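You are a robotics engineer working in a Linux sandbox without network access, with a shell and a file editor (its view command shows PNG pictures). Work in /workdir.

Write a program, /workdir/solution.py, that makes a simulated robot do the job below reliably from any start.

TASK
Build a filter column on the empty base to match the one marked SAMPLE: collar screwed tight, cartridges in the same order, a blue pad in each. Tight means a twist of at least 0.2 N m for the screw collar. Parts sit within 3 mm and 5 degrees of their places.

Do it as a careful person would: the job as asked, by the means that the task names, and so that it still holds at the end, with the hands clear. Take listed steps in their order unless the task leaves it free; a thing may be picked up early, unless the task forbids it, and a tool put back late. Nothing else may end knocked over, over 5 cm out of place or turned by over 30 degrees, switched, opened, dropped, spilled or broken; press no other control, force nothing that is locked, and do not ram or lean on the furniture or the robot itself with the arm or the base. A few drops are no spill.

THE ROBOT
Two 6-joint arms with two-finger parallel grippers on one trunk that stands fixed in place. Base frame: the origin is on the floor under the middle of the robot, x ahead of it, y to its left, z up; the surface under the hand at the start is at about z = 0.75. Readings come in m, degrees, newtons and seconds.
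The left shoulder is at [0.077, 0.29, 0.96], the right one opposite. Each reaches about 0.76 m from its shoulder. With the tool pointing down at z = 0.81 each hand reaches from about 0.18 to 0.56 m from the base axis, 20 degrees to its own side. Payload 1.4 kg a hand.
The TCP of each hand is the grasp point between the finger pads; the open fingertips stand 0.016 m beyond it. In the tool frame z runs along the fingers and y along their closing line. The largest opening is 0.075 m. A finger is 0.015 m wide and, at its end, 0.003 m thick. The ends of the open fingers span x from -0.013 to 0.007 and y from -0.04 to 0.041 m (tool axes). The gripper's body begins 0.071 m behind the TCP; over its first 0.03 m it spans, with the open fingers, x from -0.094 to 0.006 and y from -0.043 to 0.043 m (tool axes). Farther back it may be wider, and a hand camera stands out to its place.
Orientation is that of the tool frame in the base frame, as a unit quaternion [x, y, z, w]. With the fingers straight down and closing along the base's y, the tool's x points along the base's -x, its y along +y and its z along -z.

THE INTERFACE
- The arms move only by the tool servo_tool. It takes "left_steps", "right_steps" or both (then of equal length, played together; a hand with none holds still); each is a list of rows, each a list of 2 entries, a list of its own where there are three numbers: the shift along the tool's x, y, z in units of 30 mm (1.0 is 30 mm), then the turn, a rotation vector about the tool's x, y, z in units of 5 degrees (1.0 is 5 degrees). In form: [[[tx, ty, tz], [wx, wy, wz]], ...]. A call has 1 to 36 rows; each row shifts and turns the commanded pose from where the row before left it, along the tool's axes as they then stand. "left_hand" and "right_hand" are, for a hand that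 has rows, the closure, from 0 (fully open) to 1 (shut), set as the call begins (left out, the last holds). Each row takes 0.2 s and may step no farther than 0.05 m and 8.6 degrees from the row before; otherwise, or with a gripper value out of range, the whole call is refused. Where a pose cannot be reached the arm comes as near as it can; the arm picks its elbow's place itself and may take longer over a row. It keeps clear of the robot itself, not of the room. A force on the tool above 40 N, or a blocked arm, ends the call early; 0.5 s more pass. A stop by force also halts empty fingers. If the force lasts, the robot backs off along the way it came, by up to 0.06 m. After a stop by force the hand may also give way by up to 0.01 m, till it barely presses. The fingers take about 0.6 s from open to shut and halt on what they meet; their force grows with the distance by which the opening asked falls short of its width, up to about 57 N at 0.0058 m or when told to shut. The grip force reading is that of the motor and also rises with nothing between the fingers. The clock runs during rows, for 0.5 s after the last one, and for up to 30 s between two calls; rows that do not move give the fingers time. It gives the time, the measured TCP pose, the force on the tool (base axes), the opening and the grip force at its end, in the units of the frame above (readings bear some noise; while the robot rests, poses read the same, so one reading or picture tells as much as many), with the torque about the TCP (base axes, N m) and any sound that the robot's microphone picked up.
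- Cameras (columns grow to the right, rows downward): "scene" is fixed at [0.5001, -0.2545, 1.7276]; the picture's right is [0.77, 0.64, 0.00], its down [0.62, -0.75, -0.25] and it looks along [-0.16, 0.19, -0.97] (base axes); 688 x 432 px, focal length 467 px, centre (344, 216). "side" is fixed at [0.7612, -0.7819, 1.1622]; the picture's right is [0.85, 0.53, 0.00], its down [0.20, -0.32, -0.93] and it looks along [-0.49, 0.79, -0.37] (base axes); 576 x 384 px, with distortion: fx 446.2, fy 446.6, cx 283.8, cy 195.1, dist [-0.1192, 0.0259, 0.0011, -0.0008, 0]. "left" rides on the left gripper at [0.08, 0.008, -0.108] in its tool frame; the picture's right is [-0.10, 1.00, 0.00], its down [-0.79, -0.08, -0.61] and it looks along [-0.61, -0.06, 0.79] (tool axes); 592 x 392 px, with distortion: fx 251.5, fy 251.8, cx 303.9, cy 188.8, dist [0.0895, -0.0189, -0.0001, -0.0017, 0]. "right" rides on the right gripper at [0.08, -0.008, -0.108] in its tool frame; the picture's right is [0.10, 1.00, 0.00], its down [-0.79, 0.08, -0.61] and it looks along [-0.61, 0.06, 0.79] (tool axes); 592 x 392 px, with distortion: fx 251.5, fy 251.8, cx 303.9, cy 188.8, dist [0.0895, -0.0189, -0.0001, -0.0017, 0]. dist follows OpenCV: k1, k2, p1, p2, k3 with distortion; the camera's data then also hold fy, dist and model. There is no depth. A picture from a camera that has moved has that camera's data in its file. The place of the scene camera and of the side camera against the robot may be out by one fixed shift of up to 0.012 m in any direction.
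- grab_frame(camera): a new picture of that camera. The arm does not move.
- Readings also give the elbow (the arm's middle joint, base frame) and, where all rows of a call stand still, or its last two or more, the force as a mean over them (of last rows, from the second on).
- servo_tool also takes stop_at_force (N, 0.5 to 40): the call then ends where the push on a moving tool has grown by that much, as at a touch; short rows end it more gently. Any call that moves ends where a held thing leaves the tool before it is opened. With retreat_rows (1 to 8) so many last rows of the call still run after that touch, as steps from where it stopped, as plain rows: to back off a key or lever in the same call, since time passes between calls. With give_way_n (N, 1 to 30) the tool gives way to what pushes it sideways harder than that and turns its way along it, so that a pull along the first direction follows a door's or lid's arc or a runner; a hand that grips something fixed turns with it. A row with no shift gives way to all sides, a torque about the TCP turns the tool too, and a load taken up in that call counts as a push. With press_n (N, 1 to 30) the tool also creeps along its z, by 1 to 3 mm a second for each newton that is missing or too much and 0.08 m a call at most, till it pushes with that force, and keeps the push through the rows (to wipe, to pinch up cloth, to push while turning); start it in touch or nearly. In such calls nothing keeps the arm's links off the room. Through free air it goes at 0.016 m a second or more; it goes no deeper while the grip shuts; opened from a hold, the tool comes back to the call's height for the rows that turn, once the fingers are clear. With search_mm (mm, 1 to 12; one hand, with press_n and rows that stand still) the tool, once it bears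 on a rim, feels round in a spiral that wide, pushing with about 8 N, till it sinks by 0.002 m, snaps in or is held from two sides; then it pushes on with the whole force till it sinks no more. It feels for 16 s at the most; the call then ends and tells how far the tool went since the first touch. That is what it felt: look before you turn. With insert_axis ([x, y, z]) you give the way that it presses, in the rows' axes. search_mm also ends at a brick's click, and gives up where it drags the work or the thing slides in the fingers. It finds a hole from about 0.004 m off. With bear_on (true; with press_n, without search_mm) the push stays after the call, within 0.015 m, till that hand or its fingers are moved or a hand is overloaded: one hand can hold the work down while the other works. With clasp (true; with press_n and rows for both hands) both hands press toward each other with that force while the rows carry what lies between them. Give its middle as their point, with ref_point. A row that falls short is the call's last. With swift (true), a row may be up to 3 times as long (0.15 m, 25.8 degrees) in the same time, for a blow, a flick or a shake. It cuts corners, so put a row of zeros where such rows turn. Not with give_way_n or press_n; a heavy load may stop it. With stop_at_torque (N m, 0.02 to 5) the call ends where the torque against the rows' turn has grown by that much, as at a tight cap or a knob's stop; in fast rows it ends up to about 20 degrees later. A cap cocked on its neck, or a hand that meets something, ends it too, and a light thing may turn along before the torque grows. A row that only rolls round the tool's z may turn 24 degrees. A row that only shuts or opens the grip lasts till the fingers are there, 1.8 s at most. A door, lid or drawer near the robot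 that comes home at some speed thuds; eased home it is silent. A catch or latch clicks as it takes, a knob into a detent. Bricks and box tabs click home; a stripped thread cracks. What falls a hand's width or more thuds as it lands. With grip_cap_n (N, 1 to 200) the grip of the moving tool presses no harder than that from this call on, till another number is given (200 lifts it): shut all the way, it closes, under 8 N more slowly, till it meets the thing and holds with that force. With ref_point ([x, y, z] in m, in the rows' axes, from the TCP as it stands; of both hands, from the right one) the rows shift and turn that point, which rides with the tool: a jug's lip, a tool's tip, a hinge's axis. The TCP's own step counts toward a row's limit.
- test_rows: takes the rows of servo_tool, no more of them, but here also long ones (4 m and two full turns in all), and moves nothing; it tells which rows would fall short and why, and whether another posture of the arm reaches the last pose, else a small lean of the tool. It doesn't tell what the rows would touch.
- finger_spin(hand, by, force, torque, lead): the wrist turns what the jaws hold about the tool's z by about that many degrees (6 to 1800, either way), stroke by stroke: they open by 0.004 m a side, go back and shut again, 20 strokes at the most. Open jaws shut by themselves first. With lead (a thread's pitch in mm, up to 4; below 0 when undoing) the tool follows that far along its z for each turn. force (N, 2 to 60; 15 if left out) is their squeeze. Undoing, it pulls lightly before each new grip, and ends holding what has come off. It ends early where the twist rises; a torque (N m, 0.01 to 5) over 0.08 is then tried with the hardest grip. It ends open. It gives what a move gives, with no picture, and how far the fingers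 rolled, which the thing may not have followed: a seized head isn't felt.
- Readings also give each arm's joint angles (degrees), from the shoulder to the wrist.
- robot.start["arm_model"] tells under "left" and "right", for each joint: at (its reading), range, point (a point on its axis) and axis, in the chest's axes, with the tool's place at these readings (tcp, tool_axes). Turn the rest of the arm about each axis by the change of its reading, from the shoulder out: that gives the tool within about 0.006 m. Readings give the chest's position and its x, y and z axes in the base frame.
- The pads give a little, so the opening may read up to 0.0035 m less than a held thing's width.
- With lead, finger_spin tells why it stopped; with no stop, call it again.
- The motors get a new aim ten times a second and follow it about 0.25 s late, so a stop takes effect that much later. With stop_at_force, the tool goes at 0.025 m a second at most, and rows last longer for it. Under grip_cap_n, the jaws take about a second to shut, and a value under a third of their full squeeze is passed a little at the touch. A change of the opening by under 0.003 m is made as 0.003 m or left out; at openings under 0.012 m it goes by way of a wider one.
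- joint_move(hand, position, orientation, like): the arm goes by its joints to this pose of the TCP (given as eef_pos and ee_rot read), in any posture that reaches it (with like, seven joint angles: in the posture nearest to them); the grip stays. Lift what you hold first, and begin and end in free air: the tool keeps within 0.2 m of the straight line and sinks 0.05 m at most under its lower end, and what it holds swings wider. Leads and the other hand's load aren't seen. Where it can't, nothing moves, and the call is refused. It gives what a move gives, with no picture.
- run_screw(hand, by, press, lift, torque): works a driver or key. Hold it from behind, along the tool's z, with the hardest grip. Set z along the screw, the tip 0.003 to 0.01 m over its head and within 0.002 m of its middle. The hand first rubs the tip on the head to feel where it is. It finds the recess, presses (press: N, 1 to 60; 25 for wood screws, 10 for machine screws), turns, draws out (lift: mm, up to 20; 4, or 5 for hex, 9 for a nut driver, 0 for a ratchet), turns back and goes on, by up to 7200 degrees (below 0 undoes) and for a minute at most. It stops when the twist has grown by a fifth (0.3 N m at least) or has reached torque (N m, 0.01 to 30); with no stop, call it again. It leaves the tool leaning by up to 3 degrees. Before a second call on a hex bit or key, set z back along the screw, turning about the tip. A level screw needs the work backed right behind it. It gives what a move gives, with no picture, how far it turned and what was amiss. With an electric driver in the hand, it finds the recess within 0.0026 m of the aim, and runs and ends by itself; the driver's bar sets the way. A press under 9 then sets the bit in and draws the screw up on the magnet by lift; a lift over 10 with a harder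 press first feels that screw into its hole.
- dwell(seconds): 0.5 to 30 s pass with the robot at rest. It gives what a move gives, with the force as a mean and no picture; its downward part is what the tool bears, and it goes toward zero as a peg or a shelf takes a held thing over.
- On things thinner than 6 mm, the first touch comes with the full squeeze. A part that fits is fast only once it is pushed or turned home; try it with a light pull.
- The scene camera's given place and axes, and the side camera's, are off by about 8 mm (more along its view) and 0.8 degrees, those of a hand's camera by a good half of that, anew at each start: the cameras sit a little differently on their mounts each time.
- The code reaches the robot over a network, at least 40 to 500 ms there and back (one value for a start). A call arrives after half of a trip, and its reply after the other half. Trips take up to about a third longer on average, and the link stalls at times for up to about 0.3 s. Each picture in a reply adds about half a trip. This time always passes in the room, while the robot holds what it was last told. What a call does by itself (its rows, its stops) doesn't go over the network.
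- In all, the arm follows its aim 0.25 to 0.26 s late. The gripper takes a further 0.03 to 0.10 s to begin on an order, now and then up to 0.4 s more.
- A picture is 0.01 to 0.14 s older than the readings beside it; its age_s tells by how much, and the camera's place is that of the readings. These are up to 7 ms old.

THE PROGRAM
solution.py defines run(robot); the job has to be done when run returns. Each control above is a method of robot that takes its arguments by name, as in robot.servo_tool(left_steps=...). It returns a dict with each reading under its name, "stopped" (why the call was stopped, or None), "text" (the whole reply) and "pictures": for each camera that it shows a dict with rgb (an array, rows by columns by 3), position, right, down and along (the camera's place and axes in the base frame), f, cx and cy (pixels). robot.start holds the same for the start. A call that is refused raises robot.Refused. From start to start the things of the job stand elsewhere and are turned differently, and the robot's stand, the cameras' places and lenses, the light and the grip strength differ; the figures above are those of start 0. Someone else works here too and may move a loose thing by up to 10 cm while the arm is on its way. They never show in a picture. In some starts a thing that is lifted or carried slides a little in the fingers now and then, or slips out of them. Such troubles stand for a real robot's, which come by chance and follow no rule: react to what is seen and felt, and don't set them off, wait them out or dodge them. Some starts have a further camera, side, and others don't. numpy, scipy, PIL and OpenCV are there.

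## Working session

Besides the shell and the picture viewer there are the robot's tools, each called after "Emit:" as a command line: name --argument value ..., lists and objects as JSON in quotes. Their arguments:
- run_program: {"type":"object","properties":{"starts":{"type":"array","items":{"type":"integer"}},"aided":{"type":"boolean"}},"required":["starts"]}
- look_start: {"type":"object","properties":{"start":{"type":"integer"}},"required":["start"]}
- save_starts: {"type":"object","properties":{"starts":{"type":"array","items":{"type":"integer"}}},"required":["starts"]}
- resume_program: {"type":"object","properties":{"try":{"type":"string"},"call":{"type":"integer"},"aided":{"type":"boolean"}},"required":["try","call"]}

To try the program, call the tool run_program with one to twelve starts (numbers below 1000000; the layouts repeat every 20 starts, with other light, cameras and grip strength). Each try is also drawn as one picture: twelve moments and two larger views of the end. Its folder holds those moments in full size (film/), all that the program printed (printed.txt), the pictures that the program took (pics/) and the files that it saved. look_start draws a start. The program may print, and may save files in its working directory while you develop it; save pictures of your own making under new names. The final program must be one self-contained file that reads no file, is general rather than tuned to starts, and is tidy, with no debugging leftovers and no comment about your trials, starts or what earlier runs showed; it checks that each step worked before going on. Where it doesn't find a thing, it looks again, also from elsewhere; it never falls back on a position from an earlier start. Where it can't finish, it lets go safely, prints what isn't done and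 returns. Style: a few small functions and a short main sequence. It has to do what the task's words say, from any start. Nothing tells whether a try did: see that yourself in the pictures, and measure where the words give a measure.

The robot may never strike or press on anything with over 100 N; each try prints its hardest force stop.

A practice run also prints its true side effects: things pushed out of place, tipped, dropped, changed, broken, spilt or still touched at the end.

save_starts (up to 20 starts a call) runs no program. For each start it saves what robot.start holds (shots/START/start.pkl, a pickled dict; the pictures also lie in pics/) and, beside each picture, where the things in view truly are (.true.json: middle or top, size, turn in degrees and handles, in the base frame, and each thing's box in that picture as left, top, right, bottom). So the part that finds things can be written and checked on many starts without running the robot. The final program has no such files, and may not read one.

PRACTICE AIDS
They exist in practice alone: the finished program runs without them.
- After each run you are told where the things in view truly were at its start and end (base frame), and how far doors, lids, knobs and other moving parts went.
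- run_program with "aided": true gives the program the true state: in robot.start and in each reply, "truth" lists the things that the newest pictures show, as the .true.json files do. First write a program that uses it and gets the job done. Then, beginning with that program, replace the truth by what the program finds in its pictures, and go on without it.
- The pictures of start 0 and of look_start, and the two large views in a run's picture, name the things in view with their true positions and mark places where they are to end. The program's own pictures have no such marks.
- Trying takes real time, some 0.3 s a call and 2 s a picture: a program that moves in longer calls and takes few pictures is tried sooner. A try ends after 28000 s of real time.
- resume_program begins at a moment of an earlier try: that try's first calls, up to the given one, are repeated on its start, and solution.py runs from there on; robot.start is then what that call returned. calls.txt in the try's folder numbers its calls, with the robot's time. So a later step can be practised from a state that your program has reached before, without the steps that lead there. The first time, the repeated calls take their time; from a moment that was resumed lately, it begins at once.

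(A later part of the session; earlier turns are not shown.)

```bash
cd /workdir/runs; sed -n 190,330p 029_start139/notes.txt | cut -c1-140
```

```text
[287]  over 2.16 [0.46 0.31 0.  ] [-3.17 -2.52 -3.46]
[290]    d 13.5 0.6 0.0 1.2 2
[292]    d 10.1 1.0 0.0 1.15 3
[293]    d 8.0 0.9 0.0 1.54 3
[296]    d 5.1 1.3 0.0 1.1 5
[297]    d 2.9 1.1 -0.0 1.31 5
[298]    d 2.8 1.3 -0.1 1.51 5
[299]    d 1.5 1.1 -0.0 1.55 5
[300]    d -1.1 1.6 -0.0 1.41 5
[300]  at [-1.87 -0.7  -1.14] [-0.88  0.44  0.34]
[303]   hold pad 26.9 [ 1.15  1.12 17.71] 1.45 1.47 [ 0.13  0.01 -0.17] 1.0 [1.75]
[305]   hold pad 26.9 [ 1.08  1.13 17.91] 1.31 1.31 [ 0.    0.   -0.09] 0.0 
[305]    refind True 0.7
[305]   top cartridge 0.97 [-4.33 -1.46  0.  ]
[305] INJECTED bad pad
[307]   hold pad 26.9 [ 1.11  1.13 18.  ] 1.71 1.71 [-0.    0.    0.35] 0.0 
[307]    refind True -0.6
[307]   top cartridge 0.82 [-0.59  0.1   0.  ]
[309]    d 14.4 0.1 0.0 -1.11 2
[312]    d 11.6 0.5 0.0 1.0 4
[313]    d 10.3 0.4 0.0 1.57 4
[314]    d 9.9 0.6 0.0 1.95 4
[320]    d 10.2 0.8 0.0 1.12 9
[322]    d 10.2 0.9 0.0 1.17 10
[324]    d 10.2 0.9 0.0 1.16 11
[328]    d 10.1 1.1 0.0 1.14 14
[329]    d 10.0 1.1 0.0 1.66 14
[329]   released at [6.45 3.07 9.97]
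[334]  sits pad 1.09 0.06 True [-3.83  1.22 -1.56] [ 0.39 -1.52]
[336]  sits pad 1.12 0.10 True [-2.58 -1.42 -1.31] [-1.1  -0.03]
[340]  sits pad 0.52 -0.04 True [0.75 0.44 0.4 ] [-1.14  1.59]
[344]  sits pad 0.73 0.13 True [0.3  1.59 1.76] [0.21 0.47]
[344] TROUBLE the pad does not sit in its place
[365]    band [ 0.35 -0.21  0.75] [ 0.82  0.02 -0.  ] white
[365]  track False [ 0.51 -0.12  0.75] [ 0.51 -0.12  0.75] 0.6308946725191278 0.9723259752432718
[365]    band [ 0.47 -0.27  0.75] [ 0.67 -0.12  0.08] yellow
[365]    band [ 0.35 -0.21  0.75] [0.95 0.02 0.  ] white
[365]    band [ 0.47 -0.27  0.75] [ 0.62 -0.29  0.14] yellow
[365]    band [ 0.35 -0.21  0.75] [ 0.79  0.01 -0.01] white
[375]  sits pad 1.15 0.15 True [-6.64 -1.62 -4.31] [-1.02 -0.14]
[379]  sits pad 0.60 -0.03 True [-0.77 -3.66  7.65] [-0.25 -0.42]
[383]  sits pad 0.80 0.13 True [-3.49  1.07 -2.36] [0.17 0.89]
[385]    refind True -0.2
[385]   top cartridge 0.86 [-1.79 -2.21  0.  ]
[387]    d 13.5 1.2 0.0 -1.17 1
[388]    d 13.8 1.2 0.0 1.63 1
[389]    d 6.8 0.3 0.0 1.41 1
[390]    d 5.4 0.9 0.0 1.54 1
[391]    d 2.8 0.5 -0.1 1.55 1
[392]    d 2.6 0.5 -0.4 1.86 1
[393]    d 2.4 0.8 -0.1 2.11 1
[394]    d 2.3 0.4 -0.4 2.44 1
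[395]    d 2.1 0.5 0.1 2.67 1
[398]  sits pad 0.88 0.12 True [-2.69  1.63 -4.71] [-0.54 -0.62]
[400]  sits pad 1.20 0.12 True [-5.77  0.78 -1.57] [-0.73 -0.6 ]
[404]  sits pad 0.55 -0.05 True [ 2.14 -0.47  6.14] [0.14 0.54]
[408]  sits pad 0.87 0.21 True [-1.51 -3.77  1.06] [-1.06 -0.07]
[408] fetch pad None [0.44 0.08 0.75] right cost 0.6 yaw 60 pitch 25.0 False 787.2
[411]  confirm pad None True [2.12] [-0.5  -0.29  0.  ]
[413]    refind True 0.2
[413]  over 0.18 [ 5.62 -0.84  0.  ] [-2.3  -0.12 -2.48]
[413] TROUBLE the pad is not where it was
[434]    band [ 0.35 -0.21  0.75] [ 0.83  0.02 -0.  ] white
[434]    band [ 0.47 -0.27  0.75] [ 0.67 -0.12  0.07] yellow
[434]    band [ 0.35 -0.21  0.75] [0.94 0.02 0.  ] white
[434]  track False [ 0.51 -0.12  0.75] [ 0.51 -0.12  0.75] 0.6952672756177377 1.3048010072810086
[434]    band [ 0.47 -0.27  0.75] [ 0.6  -0.29  0.13] yellow
[434]    band [ 0.35 -0.21  0.75] [ 0.79  0.02 -0.  ] white
[441] fetch pad None [0.37 0.13 0.75] right cost 0.4 yaw 40 pitch 20.0 False 861.2
[445]  confirm pad None True [2.16] [1.11 0.62 0.  ]
[447]    refind True -0.4
[447]  over 2.17 [0.11 0.49 0.  ] [-1.53 -1.16 -3.03]
[450]    d 9.2 0.6 0.0 1.26 2
[451]    d 6.1 0.5 0.0 1.44 2
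[452]    d 4.1 0.3 0.0 1.5 2
[453]    d 2.4 0.3 0.0 1.58 2
[454]    d 1.6 0.4 -0.0 1.67 2
[455]    d 0.9 1.1 -0.1 1.76 2
[456]    d -2.5 0.8 -0.2 1.56 2
[456]  at [-1.26 -0.43 -2.54] [-0.32  0.34  0.4 ]
[459]   hold pad 30.0 [ 2.99  1.13 17.9 ] 1.41 1.73 [ 0.06 -0.01  0.28] 2.7 [0.98]
[462]   hold pad 30.0 [ 2.84  1.12 17.66] 1.80 1.80 [0.   0.   0.03] 0.0 
[462]    refind True -0.6
[462]   top cartridge 1.01 [-4.   -1.44  0.  ]
[462] INJECTED bad pad
[464]   hold pad 29.9 [ 2.83  1.12 17.63] 1.07 1.40 [ 0.52  0.   -1.43] 4.2 
[464]    refind True 0.1
[464]   top cartridge 0.80 [-1.   -0.59  0.  ]
[469]    d 9.9 0.2 0.0 -1.07 5
[470]    d 9.6 0.3 0.0 1.46 5
[471]    d 9.0 0.3 0.0 1.83 5
[475]    d 4.2 0.4 0.0 1.1 8
[475]   released at [-0.09  3.97  4.24]
[480]  sits pad 1.21 0.22 True [-2.68  1.73  8.47] [-1.82 -1.2 ]
[482]  sits pad 1.22 0.25 True [-2.42 -0.14 -3.19] [ 0.95 -0.25]
[486]  sits pad 0.78 0.21 True [ 0.79 -3.12  6.1 ] [ 0.4  -1.04]
[490]  sits pad 1.35 0.21 True [-2.25 -3.67  6.6 ] [-1.49 -0.39]
[490] TROUBLE the pad does not sit in its place
[511]    band [ 0.35 -0.21  0.75] [ 0.83  0.02 -0.  ] white
[511]  track False [ 0.51 -0.12  0.75] [ 0.51 -0.12  0.75] 0.6616328808611042 1.0757291598028258
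[511]    band [ 0.47 -0.27  0.75] [ 0.68 -0.12  0.08] yellow
[511]    band [ 0.35 -0.21  0.75] [0.94 0.02 0.  ] white
[511]    band [ 0.47 -0.27  0.75] [ 0.67 -0.3   0.13] yellow
[511]    band [ 0.35 -0.21  0.75] [ 0.77  0.02 -0.  ] white
[521]  sits pad 1.18 0.25 True [-3.79 -0.02  5.12] [-2.44  0.59]
[525]  sits pad 0.81 0.21 True [-2.96 -5.21  3.87] [-0.48 -1.  ]
[529]  sits pad 1.04 0.21 True [-2.01 -5.76  2.41] [ 0.91 -0.06]
[531]    refind True -0.9
[531]   top cartridge 0.96 [-7.25 -0.87  0.  ]
[534]    d 12.2 0.9 0.0 -1.15 2
[535]    d 11.7 0.7 0.0 1.52 2
[536]    d 7.5 0.6 0.0 1.53 2
[537]    d 4.2 0.5 0.0 1.44 2
[538]    d 1.4 0.8 -0.1 1.42 2
[539]    d 0.4 1.0 0.0 1.59 2
[540]    d 0.2 0.7 -0.0 1.88 2
[541]    d -1.3 0.2 0.1 2.0 2
[542]    d -1.9 0.3 0.2 2.21 2
[543]    d -2.0 0.3 0.2 2.52 2
[544]    d -3.4 0.5 0.4 2.63 2
[545]    d -3.4 0.6 0.4 2.93 2
[546]    d -4.1 2.3 3.0 2.84 2
[549]  sits pad 1.57 0.21 True [0.76 1.26 8.42] [-2.22 -0.51]
[551]  sits pad 1.16 0.25 True [ 0.09 -1.21  4.08] [-2.79  1.5 ]
[555]  sits pad 0.95 0.21 True [-0.48 -1.25  7.63] [-2.84  0.24]
[559]  sits pad 1.27 0.21 True [ 0.33 -2.62  6.17] [-1.05  0.33]
[559] fetch pad None [0.58 0.07 0.75] left cost 3.8 yaw 0 pitch 40.0 False 1158.5
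[564]  track False [ 0.51 -0.12  0.75] [ 0.51 -0.11  0.75] 0.8178281077743035 1.2522243608302717
[564]  confirm pad None True [2.22] [ 0.23 -0.27  0.  ]
[566]    refind True -0.9
[566]  over 2.05 [ 3.3  -0.06  0.  ] [-3.57  2.95 -6.04]
[568]    d 12.2 0.4 0.0 1.21 1
[569]    d 9.7 0.8 0.0 1.48 1
[570]    d 6.9 1.0 0.0 1.6 1
[571]    d 1.2 0.6 0.1 1.27 1
[572]    d 1.0 0.4 0.0 1.46 1
[573]    d -3.0 0.7 -0.1 1.22 1
[573]  at [-1.16 -0.16 -2.96] [0.17 0.56 0.19]
[576]   hold pad 30.0 [ 4.92  0.   17.35] 2.11 2.37 [-0.36 -0.01 -0.16] 1.3 [-0.01]
[578]   hold pad 30.0 [ 5.3  -0.01 17.24] 2.60 2.60 [0.   0.   0.04] 0.0 
[578]    refind True -0.4
```

```bash
cd /workdir/dev; cat crops.py ov.py kv.py; cat find.py
```

```text
from kv import *
import sys
run=sys.argv[1]; calls=[int(x) for x in sys.argv[2].split(',')]; K={k['call']:k for k in views(run)}; tiles=[]
x0,x1,y0,y1=map(int,sys.argv[3].split(',')) if len(sys.argv)>3 else (220,380,40,220); z=float(sys.argv[4]) if len(sys.argv)>4 else 2
for c in calls:
    k=K[min(K,key=lambda x:abs(x-c))]; t=cv2.resize(k['v'].rgb[y0:y1,x0:x1],None,fx=z,fy=z,interpolation=cv2.INTER_CUBIC); cv2.putText(t,str(k['call']),(3,14),0,.5,(255,0,0),2); tiles.append(t)
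n=max(1,int(1400//tiles[0].shape[1])); n=min(n,len(tiles))
while len(tiles)%n: tiles.append(tiles[0]*0)
cv2.imwrite('/tmp/a.png',np.vstack([np.hstack(tiles[i:i+n]) for i in range(0,len(tiles),n)])[...,::-1])
"""ov.py RUN calls [zoom] [x0,x1,y0,y1]: held part (red) and column top (green) drawn over views"""
from kv import *
import sys
KS={k.name:k for k in LOOSE}
def draw(v,items,box,z,label=''):
    x0,x1,y0,y1=box; t=cv2.resize(v.rgb[y0:y1,x0:x1],None,fx=z,fy=z,interpolation=cv2.INTER_CUBIC)
    for kind,T,col in items:
        p=v.project(apply(T,outline(kind,apply(np.linalg.inv(T),v.T[:3,3]))[0]))
        for u in ((p-[x0,y0]+.5)*z-.5)[::2]: cv2.circle(t,tuple(int(round(a)) for a in u),1,col,-1)
    cv2.putText(t,label,(3,14),0,.5,(255,0,0),2); return t
def sheet(tiles,path='/tmp/a.png'):
    n=min(len(tiles),max(1,int(1500//tiles[0].shape[1])))
    while len(tiles)%n: tiles.append(tiles[0]*0)
    cv2.imwrite(path,np.vstack([np.hstack(tiles[i:i+n]) for i in range(0,len(tiles),n)])[...,::-1])
if __name__=='__main__':
    K={k['call']:k for k in views(sys.argv[1])}; z=float(sys.argv[3]) if len(sys.argv)>3 else 3; tiles=[]
    box=list(map(int,sys.argv[4].split(','))) if len(sys.argv)>4 else (240,370,30,230)
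    for c in map(int,sys.argv[2].split(',')):
        k=K[min(K,key=lambda x:abs(x-c))]; v=k['v']; items=[]
        if k['held']: items.append((KS[k['held']],v.tool@k['hold'],(255,0,0)))
        if k['level']: kind,h=STACK[k['level']-1]; items.append((kind,pose(position=k['column']+h/1000*UP),(0,255,0)))
        tiles.append(draw(v,items,box,z,str(k['call'])))
    sheet(tiles)
import pickle,sys,numpy as np,cv2
from act import *
import core,fit,find,plan,act
def _n(*a): pass
for m in (core,fit,find,plan,act): m.note=_n
def views(run):
    out=[]
    for k in pickle.load(open(f'/workdir/runs/{run}/keep.pkl','rb')):
        v=View.__new__(View); v.__dict__=dict(k['view']); v.shown=v.shown.astype(np.float32); k['v']=v; out.append(k)
    return out
def things(run,which=-1):
    l=[x for x in open(f'/workdir/runs/{run}/notes.txt') if ' things ' in x][which].split(' things ')[1]
    out=[]
    for p in l.split('; '):
        w=p.split(); xy=[x for x in w if ',' in x][0]
        out.append((w[0],np.r_[[float(a) for a in xy.split(',')],TABLE],w))
    return out
from fit import *

# ---------------------------------------------------------------- finding things

GRID = 0.002
FLOOR = np.eye(6)[:2]


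def tint_of(colours):
    """Brightness, blueness and greenness of colours that are given as shares of white."""
    r, g, b = np.moveaxis(colours, -1, 0)
    return np.stack([(r + g + b) / 3, (b - r) / (r + g + b + 0.2), (2 * g - r - b) / (r + g + b + 0.2)], -1)


def colour_name(tint, dark):
    bright, blue, green = tint
    return "yellow" if blue < -0.09 else "green" if green > 0.055 else "black" if bright < dark else "white"


def around(image, radius, width=None):
    """The mean of a map over a disc, or over a ring of that width, about each of its points."""
    size = int(radius / GRID) + 3
    distance = GRID * np.hypot(*np.mgrid[-size:size + 1, -size:size + 1])
    kernel = (distance <= radius) if width is None else (np.abs(distance - radius) <= width / 2)
    return cv2.filter2D(image.astype(np.float32), -1, kernel / kernel.sum())


class Chart:
    """A view laid flat on the table: where it shows the cloth, and its colours against the cloth's white."""

    def __init__(self, view):
        self.view, self.eye = view, view.T[:3, 3]
        self.points, colours, self.seen = from_above(view, min(1.0, 2.6 * (self.eye[2] - TABLE)), GRID)
        self.seen &= sample(view.shown, view.project(self.points)) > 0.9
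        marks = np.zeros(self.seen.shape)
        marks[self.cells(on_table(view.T, view.corners))] = 1
        self.cloth = around(marks, 0.018) > 1e-4
        colours = cv2.GaussianBlur(colours, (0, 0), 1.0)
        grey = colours.mean(2)
        mean = around(grey, 0.009)
        spread = np.sqrt(np.maximum(around(grey * grey, 0.009) - mean ** 2, 0))
        near = around(marks, 0.012) > 1e-4
        self.white = self.spread_out(colours, near & (grey > mean + 0.8 * spread))
        self.pattern = spread / (self.spread_out(spread[..., None], near)[..., 0] + 1)
        self.tint = tint_of(colours / (self.white + 1))

    @staticmethod
    def spread_out(values, known):
        weighted = np.dstack([values * known[..., None], known]).astype(np.float32)
        weighted = cv2.blur(cv2.blur(weighted, (35, 35)), (35, 35)) + 0.01 * weighted.mean((0, 1)) + 1e-9
        return weighted[..., :-1] / weighted[..., -1:]

    def cells(self, points):
        """Where points appear in the chart, held within its border."""
        flat = self.eye + (points - self.eye) * (self.eye[2] - TABLE) / np.maximum(self.eye[2] - points[..., 2:], 1e-3)
        index = np.clip((flat - self.points[0, 0])[..., :2] / GRID, 0, np.array(self.seen.shape) - 1).round().astype(int)
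        return index[..., 0], index[..., 1]

    def blot(self, thing):
        """Leaves out what a thing covers."""
        for corners in thing.hulls():
            hull = cv2.convexHull(np.stack(self.cells(corners)[::-1], -1).astype(np.int32))
            self.seen &= cv2.fillConvexPoly(np.ones(self.seen.shape, np.uint8), hull, 0) > 0

    def bare(self, thing):
        """Whether plain cloth shows where the thing should be."""
        cells = self.cells(thing.position + circle(0.004, min(thing.kind.height, 0.026), 4))
        within = all(0 < index.min() and index.max() < size - 1 for index, size in zip(cells, self.seen.shape))
        return within and self.seen[cells].all() and self.cloth[cells].all() and self.pattern[cells].min() > 0.75

    def candidates(self, kind):
        """Places on the table where a part of this kind would match the colours, each with its outline's score."""
        radius, height = np.array(kind.face) / 1000
        if self.eye[2] < TABLE + height + 0.04:
            return []
        scale = (self.eye[2] - TABLE) / (self.eye[2] - TABLE - height)
        low, high = np.array(kind.tint).T
        match = self.seen & ((self.tint[..., :2] > low) & (self.tint[..., :2] < high)).all(2)
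        match &= (kind.blue | (self.pattern < 0.4)) & (self.tint[..., 2] < 0.1)
        good = around(match, radius * scale, 0.004) > (0.35 if kind.name == "column" else 0.75)
        good &= around(match, (kind.radius + 0.012) * scale, 0.004) < 0.3
        places = self.eye + (self.points[good] - self.eye) / scale - height * UP
        places = places[places[:, 0] < 0.78]
        places = places[around(self.cloth, kind.radius + 0.025, 0.02)[self.cells(places)] > 0.3]
        found = []
        tiles = (places[:, :2] // 0.05) @ [1, 1000]
        for tile in np.unique(tiles):
            here = places[tiles == tile]
            changes = np.c_[here - here.mean(0), np.zeros((len(here), 3))]
            scores = outline_scores(self.view, kind, pose(position=here.mean(0)), changes, 0.8 if self.eye[2] > 1.4 else 1.6)
            found.append((scores.max(), Thing(kind, here[scores.argmax()])))
        return found

    def detect(self, kinds, least=0.5):
        found = []
        for score, thing in sorted(sum(map(self.candidates, kinds), []), key=lambda entry: -entry[0]):
            apart = all(np.linalg.norm(thing.position - other.position) > 0.9 * (thing.kind.radius + other.kind.radius) for other in found)
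            if score > least and apart:
                thing.score, thing.seen_from = score, np.linalg.norm(thing.position - self.eye)
                found.append(thing)
        return found

    def band(self, position):
        """The tint of the band of the cartridge there, or None if the view does not show it well."""
        toward = self.eye - position
        out = circle(1, 0, 72)
        facing = 0.021 * out[out @ toward > 0.35 * np.hypot(*toward[:2])]
        pixels = self.view.project(position + np.vstack([facing + z * UP for z in (0.0095, 0.011, 0.0125)]))
        if np.linalg.norm(toward) > 0.34 or toward[2] > 2.2 * np.hypot(*toward[:2]) or sample(self.view.shown, pixels).mean() < 0.9:
            return None
        bright, blue, green = tint_of(sample(self.view.rgb, pixels) / self.white[self.cells(np.r_[position[:2], TABLE])]).T
        return np.array([np.percentile(bright, 25), np.median(blue), np.percentile(green, 70)])

    def colour(self, cartridge):
        """The colour of a loose cartridge. Its filling tells black from white better than the lettered band does."""
        band = self.band(cartridge.position)
        if band is not None:
            band[0] = (band[0] + np.median(self.tint[self.cells(cartridge.position + circle(0.006, 0.026))][:, 0])) / 2
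            note('   band', cartridge.position, band, colour_name(band, 0.44))  # dbg
            return colour_name(band, 0.44)
        return None
```

```bash
cd /workdir/dev; python3 crops.py 029_start139 307,334,336,340,344,375,379,383,385,398,400,404,408,464,480,482 200,400,40,260 1.7
```

```text
(no output)
```

View /tmp/a.png

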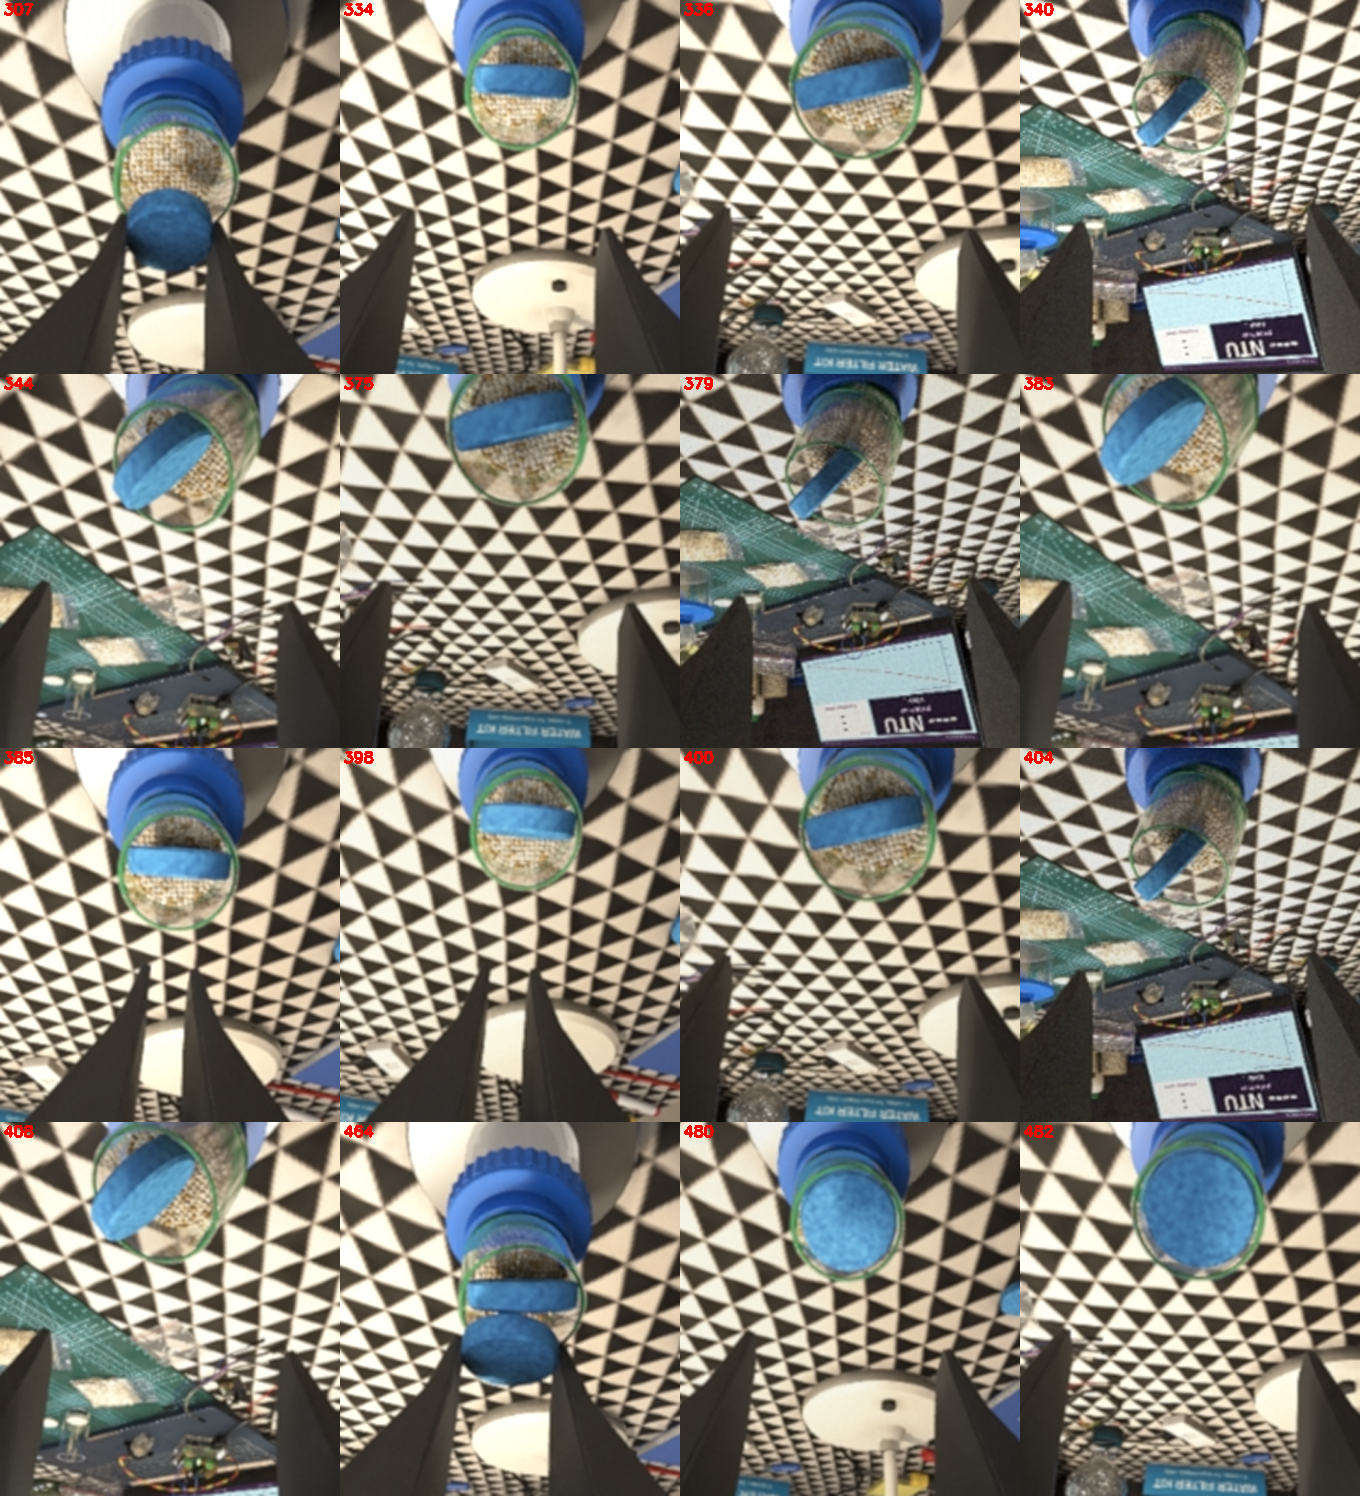

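```bash
cd /workdir/runs; for s in 65 72; do grep -A60 'INJECTED bad hopper' 029_start$s/notes.txt | grep -vE '   d |band' | cut -c1-130 | head -42; echo; done; grep -B25 -A3 'does not go in' 029_start65/notes.txt | grep -vE '   d |band' | cut -c1-140
```

```text
[1049] INJECTED bad hopper
[1051]   hold hopper 57.2 [17.46  0.85 32.24] 2.18 2.18 [0.   0.   0.04] -0.0 
[1051]    refind True 1.2
[1051]   top cartridge 1.21 [0.09 0.06 0.  ]
[1057]   released at [-2.28  4.27 -0.2 ]
[1062]  sits hopper 1.89 0.40 True [0.91 2.42 2.65] [ 4.79 -4.52]
[1064]  sits hopper 2.24 0.38 True [2.04 4.22 2.11] [ 6.47 -6.65]
[1067]  sits hopper 0.86 0.27 True [-1.18  0.81 -0.63] [-1.96 -0.91]
[1071]  sits hopper 2.18 0.38 True [2.68 3.98 1.68] [ 6.39 -6.37]
[1071] TROUBLE the hopper does not sit in its place
[1105]  sits hopper 2.22 0.38 True [2.51 4.16 1.75] [ 6.13 -6.66]
[1108]  sits hopper 1.96 0.28 True [6.   2.45 0.62] [ 6.52 -7.27]
[1112]  sits hopper 2.08 0.38 True [1.44 2.99 2.38] [ 6.65 -5.59]
[1112] fetch hopper None [ 0.48 -0.03  0.96] right cost 1.0 yaw 30 pitch 35.0 False 2125.5
[1115]  confirm hopper None True [0.84, 1.22] [-0.56 -0.3   0.  ]
[1127]  track True [0.54 0.2  0.75] [0.67 0.19 0.75] 0.2985302638633734 0.8444176131720804
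[1127]  track True [0.67 0.19 0.75] [0.54 0.21 0.75] -0.0 1.1372007272603157
[1139]  track True [0.54 0.21 0.75] [0.54 0.2  0.75] 0.43495364006836434 0.8025963693100912
[1139] fetch hopper None [ 0.48 -0.03  0.96] right cost 1.0 yaw 30 pitch 35.0 False 2173.6
[1142]   sync [-0.07  0.08 -0.28  0.4  -0.1  -0.06] None
[1143]  track True [0.54 0.2  0.75] [0.54 0.2  0.75] 0.7289205607128019 1.502512880048668
[1143]  confirm hopper None True [0.83, 1.25] [-0.39 -0.46  0.  ]
[1155]  track True [0.54 0.2  0.75] [0.67 0.19 0.75] 0.27566233821882036 0.824262541163816
[1155]  track True [0.67 0.19 0.75] [0.54 0.21 0.75] -0.0 1.1320055931642303
[1167]  track True [0.54 0.21 0.75] [0.54 0.2  0.75] 0.4357201374012879 0.8441012006638263
[1167] fetch hopper None [ 0.48 -0.03  0.96] right cost 1.0 yaw 30 pitch 35.0 False 2263.0
[1171]  confirm hopper None True [0.87, 1.12] [-1.03  1.65  0.  ]
[1171] FAILURE no hopper was found within reach
[1179] done 2327.6
[1179] cpu 232

[765] INJECTED bad hopper
[767]   hold hopper 57.1 [23.33 -0.58 24.85] 1.88 2.34 [-2.37  0.    0.92] 0.1 
[767]    refind True 1.0
[767]   top cartridge 1.05 [0.44 0.03 0.  ]
[777]   released at [-1.57  3.88  0.55]
[782]  sits hopper 1.07 0.45 True [ 0.99 -1.16  0.72] [ 0.23 -6.27]
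[784]  sits hopper 0.84 0.26 True [-0.97 -1.87 -0.56] [ 0.27 -2.41]
[788]   look False 6 [0. 0. 0.]
[788]  sits hopper 0.60 0.27 False [-0.72  1.8   1.06] [-0.76  1.45]
[792]  sits hopper 0.81 0.26 True [-0.52 -0.97 -0.04] [-0.78 -2.08]
[792] TROUBLE the hopper does not sit in its place
[823]  sits hopper 0.81 0.26 True [-0.58 -1.13 -0.19] [-0.03 -3.08]
[826]   look False 3 [-0. -0.  0.]
[826]  sits hopper 0.62 0.27 False [ 0.74 -2.31 -2.66] [-0.03 -1.61]
[830]  sits hopper 0.82 0.26 True [-0.38 -1.49 -0.41] [-0.03 -2.2 ]
[830] fetch hopper None [ 0.59 -0.09  0.96] right cost 2.0 yaw 20 pitch 50.0 False 1630.2
[832]   sync [ 0.04  0.03 -0.02  0.07 -0.3  -0.17] None
[833]  confirm hopper None True [0.58, 1.27] [2.88 3.37 0.  ]
[835]    refind True 1.1
[835]  over 0.64 [-0.67 -0.78  0.  ] [-2.15 -0.94 -5.39]
[835] TROUBLE the hopper is not where it was
[863] fetch hopper None [ 0.59 -0.09  0.96] right cost 2.1 yaw 20 pitch 50.0 False 1702.6
[866]   sync [-0.09 -0.07  0.12  0.09 -0.42 -0.11] None
[867]  confirm hopper None True [0.57, 1.3] [-0.04 -0.39  0.  ]
[869]    refind True -0.4
[869]  over 0.77 [ 3.18 -1.35  0.  ] [-0.44 -2.61 -7.67]
[869] TROUBLE the hopper is not where it was
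[897] fetch hopper None [ 0.59 -0.09  0.96] right cost 2.1 yaw 20 pitch 50.0 False 1798.8
[901]  confirm hopper None True [0.76, 1.3] [0.05 0.49 0.  ]
[903]    refind True -0.8
[903]  over 0.71 [ 3.11 -1.86  0.  ] [-1.81 -1.16 -6.49]
[903] TROUBLE the hopper is not where it was
[931] fetch hopper None [ 0.59 -0.09  0.96] right cost 2.1 yaw 20 pitch 50.0 False 1894.6
[935]  confirm hopper None True [0.58, 1.33] [-0.04 -0.28  0.  ]
[937]    refind True 0.5
[937]  over 0.63 [ 0.74 -0.39  0.  ] [-1.7  -1.12 -5.62]
[937] TROUBLE the hopper is not where it was
[937] FAILURE there were too many mishaps
[945] done 1946.3
[945] cpu 233

[619]  insert (0, 1.5) [ 1.38  2.34 13.65] depth 7.5 [-0.49 -0.45] [-5.2, -4.5, -0.4]
[620]   line [-0.53  0.59  1.96]
[621]   hold cartridge 40.9 [11.4   0.96 30.64] 1.12 1.12 [-0.   -0.   -0.04] 0.0 
[621]    refind True 0.7
[621]   top cartridge 1.68 [-0.11  0.15  0.  ]
[640]  insert (0, -1.5) [ 3.43  0.69 13.85] depth 7.5 [-0.6   0.76] [-1.4, -2.0, 2.0]
[640] TROUBLE the cartridge does not go in
[643]  set down [0.37 0.08 0.75] 50
[645]   hold cartridge 40.9 [11.42  0.96 30.68] 1.11 1.11 [ 0. -0. -0.] 0.0 
```

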